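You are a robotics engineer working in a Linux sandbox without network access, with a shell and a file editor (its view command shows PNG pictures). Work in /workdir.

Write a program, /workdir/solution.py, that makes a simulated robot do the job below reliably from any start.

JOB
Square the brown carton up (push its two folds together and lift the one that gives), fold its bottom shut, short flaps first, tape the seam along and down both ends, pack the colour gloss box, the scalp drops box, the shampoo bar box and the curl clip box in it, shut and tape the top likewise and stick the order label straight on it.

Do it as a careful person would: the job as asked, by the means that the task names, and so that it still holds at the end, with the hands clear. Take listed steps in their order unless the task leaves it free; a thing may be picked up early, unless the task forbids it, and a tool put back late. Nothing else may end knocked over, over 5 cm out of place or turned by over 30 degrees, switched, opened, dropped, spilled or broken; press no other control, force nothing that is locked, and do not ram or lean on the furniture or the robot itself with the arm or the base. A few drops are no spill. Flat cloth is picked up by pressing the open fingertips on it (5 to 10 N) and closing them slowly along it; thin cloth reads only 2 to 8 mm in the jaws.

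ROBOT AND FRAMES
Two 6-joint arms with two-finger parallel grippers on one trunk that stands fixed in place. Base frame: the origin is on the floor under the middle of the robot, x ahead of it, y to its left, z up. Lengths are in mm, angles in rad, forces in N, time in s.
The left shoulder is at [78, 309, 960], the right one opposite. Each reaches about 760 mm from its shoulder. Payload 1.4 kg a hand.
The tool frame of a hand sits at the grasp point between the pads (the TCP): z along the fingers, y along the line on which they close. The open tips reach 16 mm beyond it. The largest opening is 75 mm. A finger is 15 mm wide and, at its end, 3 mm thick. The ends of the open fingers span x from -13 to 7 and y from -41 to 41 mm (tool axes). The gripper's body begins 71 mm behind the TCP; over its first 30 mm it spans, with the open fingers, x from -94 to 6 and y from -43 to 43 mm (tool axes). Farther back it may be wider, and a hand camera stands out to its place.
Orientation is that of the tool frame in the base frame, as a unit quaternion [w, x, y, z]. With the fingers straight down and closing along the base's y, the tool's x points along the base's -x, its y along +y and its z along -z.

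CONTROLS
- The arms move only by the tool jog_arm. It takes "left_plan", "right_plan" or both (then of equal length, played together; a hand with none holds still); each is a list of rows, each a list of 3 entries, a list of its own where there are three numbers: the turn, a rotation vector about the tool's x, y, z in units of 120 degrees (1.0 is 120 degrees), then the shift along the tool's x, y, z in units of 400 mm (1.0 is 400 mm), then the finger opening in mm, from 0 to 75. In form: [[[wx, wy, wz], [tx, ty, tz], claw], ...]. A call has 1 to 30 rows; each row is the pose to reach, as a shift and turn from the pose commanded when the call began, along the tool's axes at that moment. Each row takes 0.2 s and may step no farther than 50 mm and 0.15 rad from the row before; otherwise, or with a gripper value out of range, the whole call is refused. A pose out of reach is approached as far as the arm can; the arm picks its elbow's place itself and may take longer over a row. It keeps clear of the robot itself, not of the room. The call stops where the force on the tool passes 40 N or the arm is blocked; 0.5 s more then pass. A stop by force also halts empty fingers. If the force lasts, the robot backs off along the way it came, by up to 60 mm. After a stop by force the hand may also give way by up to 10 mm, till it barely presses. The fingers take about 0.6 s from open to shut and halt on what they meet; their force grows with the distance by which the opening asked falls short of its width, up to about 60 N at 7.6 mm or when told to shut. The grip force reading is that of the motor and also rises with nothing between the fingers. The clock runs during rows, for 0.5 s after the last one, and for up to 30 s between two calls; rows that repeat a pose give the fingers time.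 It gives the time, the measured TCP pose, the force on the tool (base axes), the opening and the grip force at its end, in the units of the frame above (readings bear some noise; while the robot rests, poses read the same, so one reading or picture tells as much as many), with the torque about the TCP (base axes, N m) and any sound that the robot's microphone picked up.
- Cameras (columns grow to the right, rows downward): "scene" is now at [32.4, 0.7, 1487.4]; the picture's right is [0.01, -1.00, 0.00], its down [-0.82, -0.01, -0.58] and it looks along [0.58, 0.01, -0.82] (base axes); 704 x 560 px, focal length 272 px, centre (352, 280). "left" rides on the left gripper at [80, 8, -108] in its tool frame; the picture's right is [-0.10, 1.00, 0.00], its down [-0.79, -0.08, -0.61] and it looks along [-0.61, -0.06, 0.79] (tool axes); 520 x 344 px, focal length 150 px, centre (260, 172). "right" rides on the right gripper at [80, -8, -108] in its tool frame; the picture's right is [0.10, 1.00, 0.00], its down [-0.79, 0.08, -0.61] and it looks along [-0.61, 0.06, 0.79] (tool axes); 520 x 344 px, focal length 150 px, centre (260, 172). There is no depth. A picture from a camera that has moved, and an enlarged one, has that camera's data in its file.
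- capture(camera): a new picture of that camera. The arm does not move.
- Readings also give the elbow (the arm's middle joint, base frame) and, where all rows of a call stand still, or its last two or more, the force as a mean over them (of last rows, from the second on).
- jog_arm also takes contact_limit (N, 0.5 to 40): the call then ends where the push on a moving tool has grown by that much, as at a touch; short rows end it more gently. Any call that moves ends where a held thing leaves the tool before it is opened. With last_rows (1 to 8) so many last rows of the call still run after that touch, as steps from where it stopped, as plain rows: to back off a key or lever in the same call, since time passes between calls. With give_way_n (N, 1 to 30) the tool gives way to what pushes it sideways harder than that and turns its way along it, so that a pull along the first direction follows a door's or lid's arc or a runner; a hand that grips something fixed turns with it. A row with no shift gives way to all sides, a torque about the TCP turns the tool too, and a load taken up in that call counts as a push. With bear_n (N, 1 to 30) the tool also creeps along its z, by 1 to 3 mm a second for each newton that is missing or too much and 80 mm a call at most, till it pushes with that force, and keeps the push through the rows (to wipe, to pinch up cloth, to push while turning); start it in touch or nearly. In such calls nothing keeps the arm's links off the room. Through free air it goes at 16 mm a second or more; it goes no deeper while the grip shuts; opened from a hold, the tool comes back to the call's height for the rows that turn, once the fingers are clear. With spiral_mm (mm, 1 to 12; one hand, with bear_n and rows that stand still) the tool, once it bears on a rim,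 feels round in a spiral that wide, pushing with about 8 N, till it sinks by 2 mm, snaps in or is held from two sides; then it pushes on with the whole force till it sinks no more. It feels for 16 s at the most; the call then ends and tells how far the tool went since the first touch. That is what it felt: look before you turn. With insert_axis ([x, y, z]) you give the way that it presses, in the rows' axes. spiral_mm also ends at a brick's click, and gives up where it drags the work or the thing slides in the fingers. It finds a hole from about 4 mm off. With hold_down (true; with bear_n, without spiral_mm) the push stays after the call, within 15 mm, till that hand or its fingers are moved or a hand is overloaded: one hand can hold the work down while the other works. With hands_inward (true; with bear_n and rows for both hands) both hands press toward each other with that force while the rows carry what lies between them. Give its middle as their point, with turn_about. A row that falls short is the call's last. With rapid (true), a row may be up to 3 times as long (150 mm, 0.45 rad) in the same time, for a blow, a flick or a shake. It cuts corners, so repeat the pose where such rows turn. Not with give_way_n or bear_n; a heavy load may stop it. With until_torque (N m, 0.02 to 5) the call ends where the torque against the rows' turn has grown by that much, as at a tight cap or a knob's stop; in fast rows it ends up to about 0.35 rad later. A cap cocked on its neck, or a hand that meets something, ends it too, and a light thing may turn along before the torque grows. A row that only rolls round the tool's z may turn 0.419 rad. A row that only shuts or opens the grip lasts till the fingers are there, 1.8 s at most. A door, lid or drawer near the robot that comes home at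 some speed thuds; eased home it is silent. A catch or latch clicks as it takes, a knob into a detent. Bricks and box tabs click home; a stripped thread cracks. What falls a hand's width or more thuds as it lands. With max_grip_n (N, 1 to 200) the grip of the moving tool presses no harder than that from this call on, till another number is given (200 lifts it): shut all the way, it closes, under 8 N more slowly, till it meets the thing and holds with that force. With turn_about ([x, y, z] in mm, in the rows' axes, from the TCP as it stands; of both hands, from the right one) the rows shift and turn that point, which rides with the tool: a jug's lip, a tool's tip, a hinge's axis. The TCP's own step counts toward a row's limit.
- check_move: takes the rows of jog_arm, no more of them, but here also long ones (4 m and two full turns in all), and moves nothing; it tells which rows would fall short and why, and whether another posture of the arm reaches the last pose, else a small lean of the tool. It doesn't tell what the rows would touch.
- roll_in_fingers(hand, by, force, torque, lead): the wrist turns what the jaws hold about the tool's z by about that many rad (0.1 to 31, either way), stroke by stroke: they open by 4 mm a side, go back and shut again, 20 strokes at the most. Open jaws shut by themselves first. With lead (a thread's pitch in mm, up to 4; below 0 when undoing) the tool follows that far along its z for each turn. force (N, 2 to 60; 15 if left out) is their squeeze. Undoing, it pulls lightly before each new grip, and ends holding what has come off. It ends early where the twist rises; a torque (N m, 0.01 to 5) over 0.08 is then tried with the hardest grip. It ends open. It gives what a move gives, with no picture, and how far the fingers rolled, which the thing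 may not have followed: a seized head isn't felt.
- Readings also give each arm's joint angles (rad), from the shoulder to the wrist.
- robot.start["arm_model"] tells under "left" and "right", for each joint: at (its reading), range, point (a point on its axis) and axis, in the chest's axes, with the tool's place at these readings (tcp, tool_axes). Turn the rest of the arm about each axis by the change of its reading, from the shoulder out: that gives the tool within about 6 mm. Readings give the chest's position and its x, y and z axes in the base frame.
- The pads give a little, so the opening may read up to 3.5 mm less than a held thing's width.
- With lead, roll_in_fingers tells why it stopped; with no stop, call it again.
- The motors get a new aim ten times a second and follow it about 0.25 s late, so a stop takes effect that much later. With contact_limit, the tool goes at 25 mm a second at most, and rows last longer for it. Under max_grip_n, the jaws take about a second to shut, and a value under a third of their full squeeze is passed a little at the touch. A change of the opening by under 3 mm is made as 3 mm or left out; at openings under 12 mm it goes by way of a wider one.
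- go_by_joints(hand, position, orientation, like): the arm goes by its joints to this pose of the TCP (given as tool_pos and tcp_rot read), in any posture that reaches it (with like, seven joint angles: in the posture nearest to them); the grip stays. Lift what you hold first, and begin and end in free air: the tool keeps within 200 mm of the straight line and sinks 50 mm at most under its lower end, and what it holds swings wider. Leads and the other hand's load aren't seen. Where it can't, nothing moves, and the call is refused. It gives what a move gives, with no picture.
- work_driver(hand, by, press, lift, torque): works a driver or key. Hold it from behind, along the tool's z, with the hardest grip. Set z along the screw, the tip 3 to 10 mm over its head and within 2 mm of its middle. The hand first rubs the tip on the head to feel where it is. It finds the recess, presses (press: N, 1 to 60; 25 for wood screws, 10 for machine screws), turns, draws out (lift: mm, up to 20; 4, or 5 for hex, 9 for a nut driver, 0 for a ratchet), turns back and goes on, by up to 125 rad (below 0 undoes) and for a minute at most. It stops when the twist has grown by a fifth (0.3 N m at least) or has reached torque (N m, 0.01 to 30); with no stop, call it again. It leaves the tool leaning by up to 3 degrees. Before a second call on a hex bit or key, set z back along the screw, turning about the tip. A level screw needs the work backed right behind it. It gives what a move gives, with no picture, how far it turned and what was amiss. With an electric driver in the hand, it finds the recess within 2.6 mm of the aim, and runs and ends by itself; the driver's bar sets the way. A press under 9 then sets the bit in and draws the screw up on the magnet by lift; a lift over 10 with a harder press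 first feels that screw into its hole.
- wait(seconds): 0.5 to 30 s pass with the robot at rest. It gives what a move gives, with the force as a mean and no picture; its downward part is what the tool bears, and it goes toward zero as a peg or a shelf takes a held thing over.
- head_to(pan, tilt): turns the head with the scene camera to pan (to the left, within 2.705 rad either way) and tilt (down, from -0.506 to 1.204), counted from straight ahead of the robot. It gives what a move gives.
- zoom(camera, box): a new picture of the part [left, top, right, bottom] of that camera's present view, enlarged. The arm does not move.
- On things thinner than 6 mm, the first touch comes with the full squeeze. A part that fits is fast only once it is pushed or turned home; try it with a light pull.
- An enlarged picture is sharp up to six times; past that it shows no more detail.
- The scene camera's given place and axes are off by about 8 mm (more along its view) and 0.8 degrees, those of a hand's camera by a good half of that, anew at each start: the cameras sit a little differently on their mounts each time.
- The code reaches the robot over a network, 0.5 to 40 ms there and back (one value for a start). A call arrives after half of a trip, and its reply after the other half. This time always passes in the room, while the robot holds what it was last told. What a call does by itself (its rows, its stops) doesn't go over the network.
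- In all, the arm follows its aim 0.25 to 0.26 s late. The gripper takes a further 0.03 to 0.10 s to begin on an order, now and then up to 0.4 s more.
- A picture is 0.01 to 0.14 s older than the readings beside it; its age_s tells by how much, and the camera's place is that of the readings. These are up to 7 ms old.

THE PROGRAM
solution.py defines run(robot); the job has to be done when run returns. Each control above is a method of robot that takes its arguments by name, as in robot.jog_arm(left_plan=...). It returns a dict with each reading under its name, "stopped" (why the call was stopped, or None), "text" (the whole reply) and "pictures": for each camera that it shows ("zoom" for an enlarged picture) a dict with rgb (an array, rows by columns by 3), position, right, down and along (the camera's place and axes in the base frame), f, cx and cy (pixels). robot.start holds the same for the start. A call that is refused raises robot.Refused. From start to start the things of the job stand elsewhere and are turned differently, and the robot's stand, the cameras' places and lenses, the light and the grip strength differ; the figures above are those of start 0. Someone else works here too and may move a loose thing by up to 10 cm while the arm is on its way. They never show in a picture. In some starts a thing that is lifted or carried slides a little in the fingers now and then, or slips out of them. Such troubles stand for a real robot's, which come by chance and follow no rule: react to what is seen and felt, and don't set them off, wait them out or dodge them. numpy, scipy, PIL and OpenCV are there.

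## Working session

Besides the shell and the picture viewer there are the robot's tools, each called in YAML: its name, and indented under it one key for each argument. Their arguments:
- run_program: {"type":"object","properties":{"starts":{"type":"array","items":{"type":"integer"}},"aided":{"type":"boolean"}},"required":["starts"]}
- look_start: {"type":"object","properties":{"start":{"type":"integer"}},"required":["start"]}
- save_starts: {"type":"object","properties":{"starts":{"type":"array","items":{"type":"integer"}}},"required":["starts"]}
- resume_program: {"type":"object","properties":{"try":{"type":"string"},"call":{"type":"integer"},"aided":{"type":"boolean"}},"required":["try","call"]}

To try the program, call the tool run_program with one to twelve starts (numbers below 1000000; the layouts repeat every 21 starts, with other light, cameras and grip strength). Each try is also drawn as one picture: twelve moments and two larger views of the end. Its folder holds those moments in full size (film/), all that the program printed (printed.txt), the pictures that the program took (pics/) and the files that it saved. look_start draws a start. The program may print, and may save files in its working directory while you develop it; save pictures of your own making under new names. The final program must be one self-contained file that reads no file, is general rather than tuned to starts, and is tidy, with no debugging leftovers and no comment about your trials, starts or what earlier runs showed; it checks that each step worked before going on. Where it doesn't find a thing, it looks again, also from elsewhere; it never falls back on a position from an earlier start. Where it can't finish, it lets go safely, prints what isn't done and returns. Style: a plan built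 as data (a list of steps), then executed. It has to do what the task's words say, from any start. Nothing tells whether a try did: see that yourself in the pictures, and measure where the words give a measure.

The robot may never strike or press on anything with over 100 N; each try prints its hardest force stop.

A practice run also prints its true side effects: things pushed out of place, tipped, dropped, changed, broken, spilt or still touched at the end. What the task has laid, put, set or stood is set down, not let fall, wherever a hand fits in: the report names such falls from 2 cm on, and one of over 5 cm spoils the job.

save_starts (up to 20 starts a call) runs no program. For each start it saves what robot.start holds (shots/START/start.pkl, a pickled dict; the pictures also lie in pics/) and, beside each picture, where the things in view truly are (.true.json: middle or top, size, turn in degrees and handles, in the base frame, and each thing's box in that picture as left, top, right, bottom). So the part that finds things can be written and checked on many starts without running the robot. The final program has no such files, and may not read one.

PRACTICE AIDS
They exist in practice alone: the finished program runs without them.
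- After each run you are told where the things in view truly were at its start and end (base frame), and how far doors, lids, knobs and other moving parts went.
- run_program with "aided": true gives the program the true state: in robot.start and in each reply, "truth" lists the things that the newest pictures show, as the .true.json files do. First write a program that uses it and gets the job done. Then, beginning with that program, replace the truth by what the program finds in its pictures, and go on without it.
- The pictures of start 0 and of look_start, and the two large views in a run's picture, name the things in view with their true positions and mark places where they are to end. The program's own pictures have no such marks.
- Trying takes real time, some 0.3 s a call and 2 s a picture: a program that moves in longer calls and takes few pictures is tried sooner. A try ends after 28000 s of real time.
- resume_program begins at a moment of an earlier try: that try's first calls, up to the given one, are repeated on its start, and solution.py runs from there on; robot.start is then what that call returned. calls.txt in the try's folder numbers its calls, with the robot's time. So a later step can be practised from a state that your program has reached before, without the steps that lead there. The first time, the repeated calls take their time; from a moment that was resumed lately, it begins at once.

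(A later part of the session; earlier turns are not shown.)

```bash
cd /workdir && ls && ls src dev && wc -l src/*.py dev/*.py
```

```text
__pycache__
dev
pics
runs
shots
solution.py
src
start0
v
dev:
cal.py
cal2.py
cal3.py
cal4.py
core.py
e1.py
e10.py
e11.py
e12.py
e13.py
e13b.py
e14.py
e2.py
e3.py
e4.py
e5.py
e6.py
e7.py
e8.py
e9.py
fake.py
fit.py
harness.py
ik.py
imp.py
kin.py
last.sh
layouts.py
lib0.py
mk.sh
mont.py
reach.py
reach2.py
vis.py
x1.py
x2.py
x3.py
x4.py
x5.py
x6.py
x7.py
x8.py

src:
10_geometry.py
20_arms.py
30_things.py
60_job.py
70_carton.py
72_flaps.py
74_tape.py
   126 src/10_geometry.py
   393 src/20_arms.py
    84 src/30_things.py
    53 src/60_job.py
   133 src/70_carton.py
    47 src/72_flaps.py
    52 src/74_tape.py
    54 dev/cal.py
    35 dev/cal2.py
    61 dev/cal3.py
    27 dev/cal4.py
   318 dev/core.py
    17 dev/e1.py
    21 dev/e10.py
    16 dev/e11.py
    24 dev/e12.py
    24 dev/e13.py
    20 dev/e13b.py
    29 dev/e14.py
    14 dev/e2.py
    23 dev/e3.py
    28 dev/e4.py
    23 dev/e5.py
    29 dev/e6.py
    24 dev/e7.py
    20 dev/e8.py
    34 dev/e9.py
    43 dev/fake.py
    34 dev/fit.py
   192 dev/harness.py
    33 dev/ik.py
     2 dev/imp.py
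    23 dev/kin.py
    25 dev/layouts.py
   138 dev/lib0.py
     8 dev/mont.py
    21 dev/reach.py
    24 dev/reach2.py
    25 dev/vis.py
     3 dev/x1.py
    23 dev/x2.py
    27 dev/x3.py
     3 dev/x4.py
     3 dev/x5.py
    14 dev/x6.py
     3 dev/x7.py
    23 dev/x8.py
  2396 total
```

```bash
cd /workdir && cat src/10_geometry.py src/20_arms.py
```

```text
"""Makes up a flat carton, packs four boxes in it, tapes it shut and labels it.

Lengths are in mm, forces in N, and angles in degrees except those of the joints.
"""
from dataclasses import dataclass, field, replace
from functools import lru_cache
from itertools import product

import cv2
import numpy as np
from scipy import ndimage, optimize
from scipy.spatial.transform import Rotation

# ---------------------------------------------------------------- geometry

EX, EY, EZ = np.eye(3)
ZERO = np.zeros(3)


class Failed(Exception):
    """A step did not come out as it should."""


def vec(*values):
    return np.array(values, float)


def norm(v):
    return float(np.linalg.norm(v))


def unit(v):
    return np.asarray(v, float) / norm(v)


def sin(degrees):
    return np.sin(np.radians(degrees))


def cos(degrees):
    return np.cos(np.radians(degrees))


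def heading(degrees):
    return vec(cos(degrees), sin(degrees), 0)


def azimuth(v):
    return float(np.degrees(np.arctan2(v[1], v[0])))


def wrap(degrees, period=360):
    return (degrees + period / 2) % period - period / 2


def level(v):
    return vec(v[0], v[1], 0)


def rot(axis, degrees):
    return Rotation.from_rotvec(unit(axis) * np.radians(degrees)).as_matrix()


def rotvec(R):
    return Rotation.from_matrix(R).as_rotvec()


def frame(z, x=None, y=None):
    """Axes with the given z, and x or y as near to the given one as can be."""
    z = unit(z)
    if x is None:
        x = np.cross(y, z)
    x = unit(x - z * (z @ x))
    return np.column_stack([x, np.cross(z, x), z])


@dataclass
class Solid:
    """A box in space: its middle, its axes as columns, and its size along them."""
    centre: np.ndarray
    axes: np.ndarray
    size: np.ndarray

    def at(self, x, y, z):
        return self.centre + self.axes @ vec(x, y, z)

    @property
    def yaw(self):
        return azimuth(self.axes[:, 0])

    def corners(self):
        return self.centre + np.array(list(product((-0.5, 0.5), repeat=3))) * self.size @ self.axes.T

    def outline(self):
        """Points along the edges, as spheres of no size."""
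        corners = self.corners()
        points = np.concatenate([np.linspace(corners[i], corners[i | bit], int(side / 20) + 2)
                                 for bit, side in zip((4, 2, 1), self.size) for i in range(8) if not i & bit])
        return np.column_stack([points, np.zeros(len(points))])


def standing(x, y, floor, yaw, size):
    return Solid(vec(x, y, floor + size[2] / 2), rot(EZ, yaw), vec(*size))


def gaps(spheres, solids):
    """Distance of each sphere (x, y, z, radius) from the nearest of the solids."""
    centres, axes, sizes = (np.array([getattr(s, k) for s in solids]) for k in ("centre", "axes", "size"))
    d = np.abs((spheres[None, :, :3] - centres[:, None]) @ axes) - sizes[:, None] / 2
    return (np.linalg.norm(np.maximum(d, 0), axis=2) + np.minimum(d.max(2), 0)).min(0) - spheres[:, 3]


def clearance(solids, others):
    return float(gaps(np.vstack([solid.outline() for solid in solids]), others).min())


def best_of(options, score):
    """The option that scores highest; score is told the best so far, and may give up on an option that cannot beat it."""
    best, high = None, -np.inf
    for option in options:
        value = score(option, high)
        if value > high:
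            best, high = option, value
    return best, high


# ---------------------------------------------------------------- the arms

SIDE = {"left": 1, "right": -1}
OTHER = {"left": "right", "right": "left"}
DOWN = np.diag([-1.0, 1.0, -1.0])
LOW = vec(-2.583, -1.536, 0.30, -1.536, 0.035, -2.059)
HIGH = vec(3.019, 2.059, 3.054, 1.536, 3.107, 2.059)
STIFFNESS = vec(80, 80, 80, 10, 10, 10)
FRICTION = np.radians([0.42, 1.3, 1.3, 1.4, 1.0, 0.7])
UPPER_ARM, FOREARM, FOREARM_RISE = 264.0, np.hypot(245, 60), np.arctan2(60, 245)
TIP = 16.0
OPEN = 75.0


def shoulder_of(hand):
    return vec(60, 300 * SIDE[hand], 960)


def inverse(hand, p, R):
    """Joint angles for a tool pose; beyond reach the elbow's angle comes out under its limit."""
    s = SIDE[hand]
    z = R[:, 2]
    w = p - 166.3 * z - 44 * R[:, 0] - shoulder_of(hand)
    yaw = np.arctan2(w[1], w[0])
    out, across = vec(np.cos(yaw), np.sin(yaw), 0), vec(-np.sin(yaw), np.cos(yaw), 0)
    pitch = np.arctan2(-z[2], z @ out)
    r, h = np.hypot(w[0], w[1]) - 20 - 74 * np.cos(pitch), w[2] + 74 * np.sin(pitch)
    span = np.hypot(r, h)
    shoulder = np.arctan2(r, h) - np.arccos(np.clip((UPPER_ARM**2 + span**2 - FOREARM**2) / (2 * UPPER_ARM * span), -1, 1))
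    fore = FOREARM_RISE - np.arctan2(h - UPPER_ARM * np.cos(shoulder), r - UPPER_ARM * np.sin(shoulder))
    elbow = fore - shoulder + np.pi / 2 - max(0.0, span - UPPER_ARM - FOREARM) / 100
    x0 = -np.sin(pitch) * out - np.cos(pitch) * EZ
    roll = np.arctan2(-R[:, 1] @ x0, R[:, 0] @ x0)
    return vec(-s * yaw, shoulder, elbow, pitch - fore, np.pi / 2 + s * np.arcsin(np.clip(z @ across, -1, 1)), -s * roll)


def turn_about(axis, angle):
    R, i, j = np.eye(3), (axis + 1) % 3, (axis + 2) % 3
    R[i, i] = R[j, j] = np.cos(angle)
    R[j, i] = np.sin(angle)
    R[i, j] = -R[j, i]
    return R


def chain(hand, q):
    """Tool position and axes, and a point on and the direction of each joint's axis."""
    s = SIDE[hand]
    R0 = turn_about(2, -s * q[0])
    R1 = R0 @ turn_about(1, q[1])
    R2 = R1 @ turn_about(1, q[2] - np.pi / 2)
    R3 = R2 @ turn_about(1, q[3])
    R4 = R3 @ turn_about(2, s * (q[4] - np.pi / 2))
    R5 = R4 @ turn_about(0, -s * q[5])
    base = shoulder_of(hand)
    shoulder = base + 20 * R0[:, 0]
    elbow = shoulder + UPPER_ARM * R1[:, 2]
    wrist = elbow + R2 @ vec(245, 0, 60)
    hub = wrist + 74 * R3[:, 0]
    tcp = hub + R5 @ vec(166.3, 0, -44)
    axes = np.array([-s * EZ, R0[:, 1], R0[:, 1], R0[:, 1], s * R3[:, 2], -s * R4[:, 0]])
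    return tcp, np.column_stack([-R5[:, 2], R5[:, 1], R5[:, 0]]), np.array([base, shoulder, elbow, wrist, hub, hub]), axes


def jacobian(hand, q):
    tcp, _, points, axes = chain(hand, q)
    return np.vstack([np.cross(axes, tcp - points).T / 1000, axes.T])


@dataclass
class Way:
    """A waypoint: TCP position, tool axes, opening, and the force and torque to exert there. None keeps the last."""
    p: np.ndarray = None
    R: np.ndarray = None
    grip: float = None
    force: np.ndarray = None
    torque: np.ndarray = None

    def after(self, last):
        return replace(last, **{k: v for k, v in vars(self).items() if v is not None})

    def toward(self, other, f):
        R = self.R @ Rotation.from_rotvec(rotvec(self.R.T @ other.R) * f).as_matrix()
        return Way(self.p + f * (other.p - self.p), R, other.grip,
                   self.force + f * (other.force - self.force), self.torque + f * (other.torque - self.torque))

    def moved(self, shift, force=None):
        return replace(self, p=self.p + shift, force=self.force if force is None else force)

    @property
    def tip(self):
        return self.p + TIP * self.R[:, 2]


def tip_at(point, R, grip=0.0, force=ZERO):
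    return Way(point - TIP * R[:, 2], R, grip, force, np.cross(TIP * R[:, 2], force) / 1000)


@dataclass
class Load:
    """What a hand holds, in tool axes: its weight, its centre of mass and spheres that wrap it."""
    weight: float = 0.0
    centre: np.ndarray = field(default_factory=lambda: ZERO)
    spheres: np.ndarray = field(default_factory=lambda: np.empty((0, 4)))


@lru_cache(maxsize=None)
def hand_spheres(hand, grip):
    """Spheres that wrap the fingers (from the tips on), the gripper and its camera, in tool axes."""
    finger = [(-3, 2, 11, 6), (-3, 3, 0, 8), (-5, 5, -15, 10), (-6, 7, -34, 12), (-24, 7, -38, 11), (-8, 11, -56, 15), (-34, 11, -58, 15), (-60, 9, -63, 12)]
    fingers = [(x, s * (grip / 2 + y), z, r) for x, y, z, r in finger for s in (1, -1)]
    body = [(x, y, -88, 22) for x in (-76, -44, -12) for y in (-26, 0, 26)]
    motor = [(-44, 0, -125, 36), (-44, 0, -166, 40)]
    camera = [(80, 8 * SIDE[hand], -108, 20), (52, 4 * SIDE[hand], -112, 14), (22, 0, -112, 16)]
    return np.array(fingers + body + motor + camera, float)


class Arm:
    """One arm's true state, and what its soft joints must be told to get where they should be.

    Its true joint angles lie by zero off their readings, and the whole arm by shift off its drawing.
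    """

    def __init__(self, hand, reading, zero=np.zeros(6), shift=ZERO):
        self.hand, self.zero, self.shift = hand, zero, shift
        self.read(reading)
        self.command = self.q.copy()
        self.band = np.array([-FRICTION, FRICTION])
        self.sense = np.zeros(6, int)
        self.load = Load()
        self.goal = Way(self.p, self.R, OPEN, ZERO, ZERO)

    def read(self, reading):
        self.q = np.delete(reading[self.hand + "_joint angles"], 2) + self.zero
        self.p, self.R = self.pose(self.q)
        self.width = reading[self.hand + "_width"]

    def pose(self, q):
        p, R = chain(self.hand, q)[:2]
        return p + self.shift, R

    def solve(self, way):
        return inverse(self.hand, way.p - self.shift, way.R)

    def within(self, q, room):
        return np.clip(q, LOW + self.zero + room, HIGH + self.zero - room)

    def margin(self, way):
        """How far the joint nearest to a limit is from it at this waypoint."""
        q = self.solve(way) - self.zero
        return float(min((q - LOW).min(), (HIGH - q).min()))

    @property
    def tip(self):
        return self.p + TIP * self.R[:, 2]

    def spheres(self, q, grip):
        tcp, R, (_, shoulder, elbow, wrist, _, _), _ = chain(self.hand, q)
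        local = np.vstack([hand_spheres(self.hand, round(grip)), self.load.spheres])
        links = [(*(wrist + f * (elbow - wrist)), 48) for f in (0, 0.25, 0.5, 0.75, 1)] + [(*(elbow + shoulder) / 2, 50)]
        return np.vstack([np.column_stack([tcp + local[:, :3] @ R.T, local[:, 3]]), links]) + np.r_[self.shift, 0]

    def spheres_at(self, way):
        return self.spheres(self.solve(way), way.grip)

    def give(self, way, q):
        """How far the joints yield to the load and to the force wanted."""
        up = self.load.weight * EZ
        wrench = np.r_[way.force + up, way.torque + np.cross(way.R @ self.load.centre / 1000, up)]
        return jacobian(self.hand, q).T @ wrench / STIFFNESS

    def commands(self, ways):
        """Joint commands that lead the waypoints by what friction and force take."""
        at, out = self.q.copy(), []
        for way in ways:
            q = self.solve(way)
            moves = np.abs(q - at) > 0.0015
            self.sense = np.where(moves, np.sign(q - at), self.sense).astype(int)
            at = np.where(moves, q, at)
            lead = np.where(self.sense > 0, self.band[1], np.where(self.sense < 0, self.band[0], 0))
            out.append(self.within(at + lead + self.give(way, q), 0.015))
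        return out

    def learn(self, before):
        """After a move through free air: take the lag of each joint that slid as its friction."""
        lag = self.command - self.q - self.give(self.goal, self.q)
        short = (self.solve(self.goal) - self.q) * self.sense > 0
        for j, sense in enumerate(self.sense):
            if sense and (short[j] or abs(self.q[j] - before[j]) > 0.003):
                self.band[int(sense > 0), j] = sense * np.clip(sense * lag[j], 0, 2.2 * FRICTION[j])

    def miss(self):
        return norm(self.p - self.goal.p), np.degrees(norm(rotvec(self.R.T @ self.goal.R)))


def apart(a, b):
    """The gap between two sets of spheres."""
    return float((np.linalg.norm(a[:, None, :3] - b[None, :, :3], axis=2) - a[:, None, 3] - b[None, :, 3]).min())


class Router:
    """Finds a way through free air for one arm, in joint space."""
    STRIDE = 0.06

    def __init__(self, arm, goal, solids, other=None):
        self.arm, self.solids, self.other = arm, solids, other
        self.clear = 28.0
        self.grips = {arm.goal.grip, goal.grip}
        self.start, self.end = arm.solve(arm.goal), arm.solve(goal)
        self.ends = [(s[:, :3], self.gaps(s)) for s in map(self.spheres, (self.start, self.end))]

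    def spheres(self, q):
        return np.vstack([self.arm.spheres(q, grip) for grip in self.grips])

    def gaps(self, spheres):
        gap = gaps(spheres, self.solids)
        if self.other is not None:
            between = np.linalg.norm(spheres[:, None, :3] - self.other[None, :, :3], axis=2) - self.other[None, :, 3]
            gap = np.minimum(gap, between.min(1) - spheres[:, 3])
        return gap

    def free(self, q):
        """Clear of everything; near either end of the way, by as little as the end itself is."""
        spheres = self.spheres(q)
        need = np.min([gap - 4 + 0.15 * np.linalg.norm(spheres[:, :3] - at, axis=1) for at, gap in self.ends], 0)
        return bool((self.gaps(spheres) >= np.minimum(need, self.clear)).all())

    def line(self, a, b):
        n = int(np.abs(b - a).max() / self.STRIDE) + 1
        return [a + (b - a) * k / n for k in range(1, n + 1)]

    def open(self, *nodes):
        return all(self.free(q) for a, b in zip(nodes, nodes[1:]) for q in self.line(a, b))

    def retreats(self, q):
        """Postures that lie a clear stretch up or back from this one."""
        p, R = self.arm.pose(q)
        shifts = [d * r for r in (50, 110, 180) for d in (EZ, -R[:, 2], unit(EZ - R[:, 2]))]
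        postures = (self.arm.within(self.arm.solve(Way(p + shift, R)), 0.1) for shift in shifts)
        return [q] + [r for r in postures if self.open(q, r)]

    def nodes(self):
        if self.open(self.start, self.end):
            return [self.start, self.end]
        firsts, lasts = self.retreats(self.start), self.retreats(self.end)

        def length(vias):
            return np.abs(np.diff([self.start, *vias, self.end], axis=0)).max(1).sum()

        for vias in sorted(product(firsts, lasts), key=length)[:40]:
            if self.open(*vias):
                return [self.start, *vias, self.end]
        rng = np.random.default_rng(0)
        for spread in np.linspace(0.2, 1.0, 250):
            a, b = firsts[rng.integers(len(firsts))], lasts[rng.integers(len(lasts))]
            via = self.arm.within(a + rng.random() * (b - a) + spread * rng.normal(size=6) * vec(0.7, 0.6, 0.6, 0.8, 0.6, 0.4), 0.1)
            if self.free(via) and self.open(a, via, b):
                return [self.start, a, via, b, self.end]
        return None

    def path(self):
        nodes = self.nodes()
        if nodes is None:
            self.clear = 10.0
            nodes = self.nodes()
        return nodes and [q for a, b in zip(nodes, nodes[1:]) if norm(b - a) > 1e-6 for q in self.line(a, b)] + [self.end]


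class Body:
    """Moves the two arms."""

    def __init__(self, robot):
        self.robot = robot
        self.last = robot.start
        self.arms = {hand: Arm(hand, self.last) for hand in SIDE}
        self.left, self.right = self.arms["left"], self.arms["right"]

    def take(self, reply):
        self.last = reply
        for arm in self.arms.values():
            arm.read(reply)
        return reply

    def wait(self, seconds):
        self.take(self.robot.wait(seconds=seconds))

    def play(self, rows, **options):
        """Send joint commands with openings, cut up to suit the limits of a row and of a call."""
        def told(h, q):
            return chain(h, q - self.arms[h].zero)[:2]

        poses = {h: [told(h, self.arms[h].command) + (None, self.arms[h].command)] for h in rows}
        for row in zip(*rows.values()):
            parts = 1
            for h, (q, _) in zip(rows, row):
                (p, R), (p0, R0) = told(h, q), poses[h][-1][:2]
                parts = max(parts, int(norm(p - p0) / 46) + 1, int(norm(rotvec(R0.T @ R)) / 0.14) + 1)
            for h, (q, grip) in zip(rows, row):
                poses[h] += [told(h, part) + (grip, part) for part in np.linspace(poses[h][-1][3], q, parts + 1)[1:]]
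        done, total = 0, len(poses[next(iter(rows))]) - 1
        while done < total:
            end = done + 1
            while end < min(done + 30, total) and all(np.trace(ps[done][1].T @ ps[end + 1][1]) > -0.5 for ps in poses.values()):
                end += 1
            plans = {}
            for h, ps in poses.items():
                p0, R0 = ps[done][:2]
                plans[h + "_plan"] = [[(rotvec(R0.T @ R) / np.radians(120)).tolist(), (R0.T @ (p - p0) / 400).tolist(), float(grip)]
                                      for p, R, grip, _ in ps[done + 1:end + 1]]
            stopped = self.take(self.robot.jog_arm(**plans, **options))["stopped"]
            for h, ps in poses.items():
                self.arms[h].command = self.arms[h].q.copy() if stopped else ps[end][3]
            if stopped:
                return False
            done = end
        return True

    def move(self, left=None, right=None, step=35, turn=7, hold=0, exact=0, **options):
        """Straight from waypoint to waypoint, by at most step and turn a row; with exact, set right at the end so many times."""
        paths = {}
        for h, ways in (("left", left), ("right", right)):
            if ways is not None:
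                paths[h] = [self.arms[h].goal]
                for way in ways if isinstance(ways, list) else [ways]:
                    paths[h].append(way.after(paths[h][-1]))
        fine = {h: [] for h in paths}
        for i in range(1, max(map(len, paths.values()))):
            legs = {h: (path[min(i - 1, len(path) - 1)], path[min(i, len(path) - 1)]) for h, path in paths.items()}
            n = max(int(max(norm(b.p - a.p) / step, np.degrees(norm(rotvec(a.R.T @ b.R))) / turn, norm(b.force - a.force) / 3) - 1e-6) + 1
                    for a, b in legs.values())
            for h, (a, b) in legs.items():
                fine[h] += [a.toward(b, k / n) for k in range(1, n + 1)]
        for _ in range(exact + 1):
            before, rows = {h: self.arms[h].q.copy() for h in fine}, {}
            for h, ways in fine.items():
                ways = ways + ways[-1:] * max(hold, 2 if exact else 0)
                rows[h] = list(zip(self.arms[h].commands(ways), (way.grip for way in ways)))
                self.arms[h].goal = ways[-1]
            if not self.play(rows, **options):
                return False
            if exact:
                for h in fine:
                    self.arms[h].learn(before[h])
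            if all(off < 1.5 and turned < 0.7 for off, turned in (self.arms[h].miss() for h in fine)):
                break
            fine = {h: ways[-1:] for h, ways in fine.items()}
        return True

    def follow(self, paths, goals, exact):
        """Along paths in joint space, all ending together."""
        n = max(len(path) for path in paths.values()) * 2 // 3 + 1
        ways = {}
        for h, path in paths.items():
            ways[h] = [Way(*self.arms[h].pose(path[int(np.ceil(len(path) * k / n)) - 1]), goals[h].grip if 3 * k > n else None, ZERO, ZERO)
                       for k in range(1, n)] + [goals[h]]
        if not self.move(**ways, step=46, turn=8, exact=exact) or any(self.arms[h].miss()[0] > 30 for h in paths):
            raise Failed("an arm was held up on its way")

    def travel(self, solids, exact=0, **goals):
        """Through free air, round the solids and round each other."""
        goals = {h: way.after(replace(self.arms[h].goal, force=ZERO, torque=ZERO)) for h, way in goals.items()}
        now = {h: arm.spheres_at(arm.goal) for h, arm in self.arms.items()}
        if len(goals) == 2:
            paths = {h: Router(self.arms[h], goals[h], solids).path() for h in goals}
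            if all(paths.values()):
                spheres = [[self.arms[h].spheres(path[int(f * (len(path) - 1))], goals[h].grip) for h, path in paths.items()]
                           for f in np.linspace(0, 1, 25)]
                between = [apart(*pair) for pair in spheres]
                if min(between) >= min(35, between[0] - 2, between[-1] - 2):
                    return self.follow(paths, goals, exact)
        for order in (list(goals), list(goals)[::-1])[:len(goals)]:
            there, paths = dict(now), {}
            for h in order:
                paths[h] = Router(self.arms[h], goals[h], solids, there[OTHER[h]]).path()
                there[h] = self.arms[h].spheres_at(goals[h])
            if all(paths.values()):
                for h in order:
                    self.follow({h: paths[h]}, goals, exact)
                return None
        raise Failed("no free way for the arm")

    def ease(self, hand, stations, enough=-np.inf):
        """How comfortably the arm takes these waypoints, each among its solids: 1 with room to spare, 0 at a limit or in touch.

        The fingertips may touch, and the rest of the fingers needs less room than the hand.
        """
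        ease = min(self.arms[hand].margin(way) for way, _ in stations) / 0.3
        for way, solids in stations:
            if ease > enough and solids:
                gap = gaps(self.arms[hand].spheres_at(way), solids)
                ease = min(ease, gap[6:16].min() / 12, gap[16:].min() / 25)
        return ease
```

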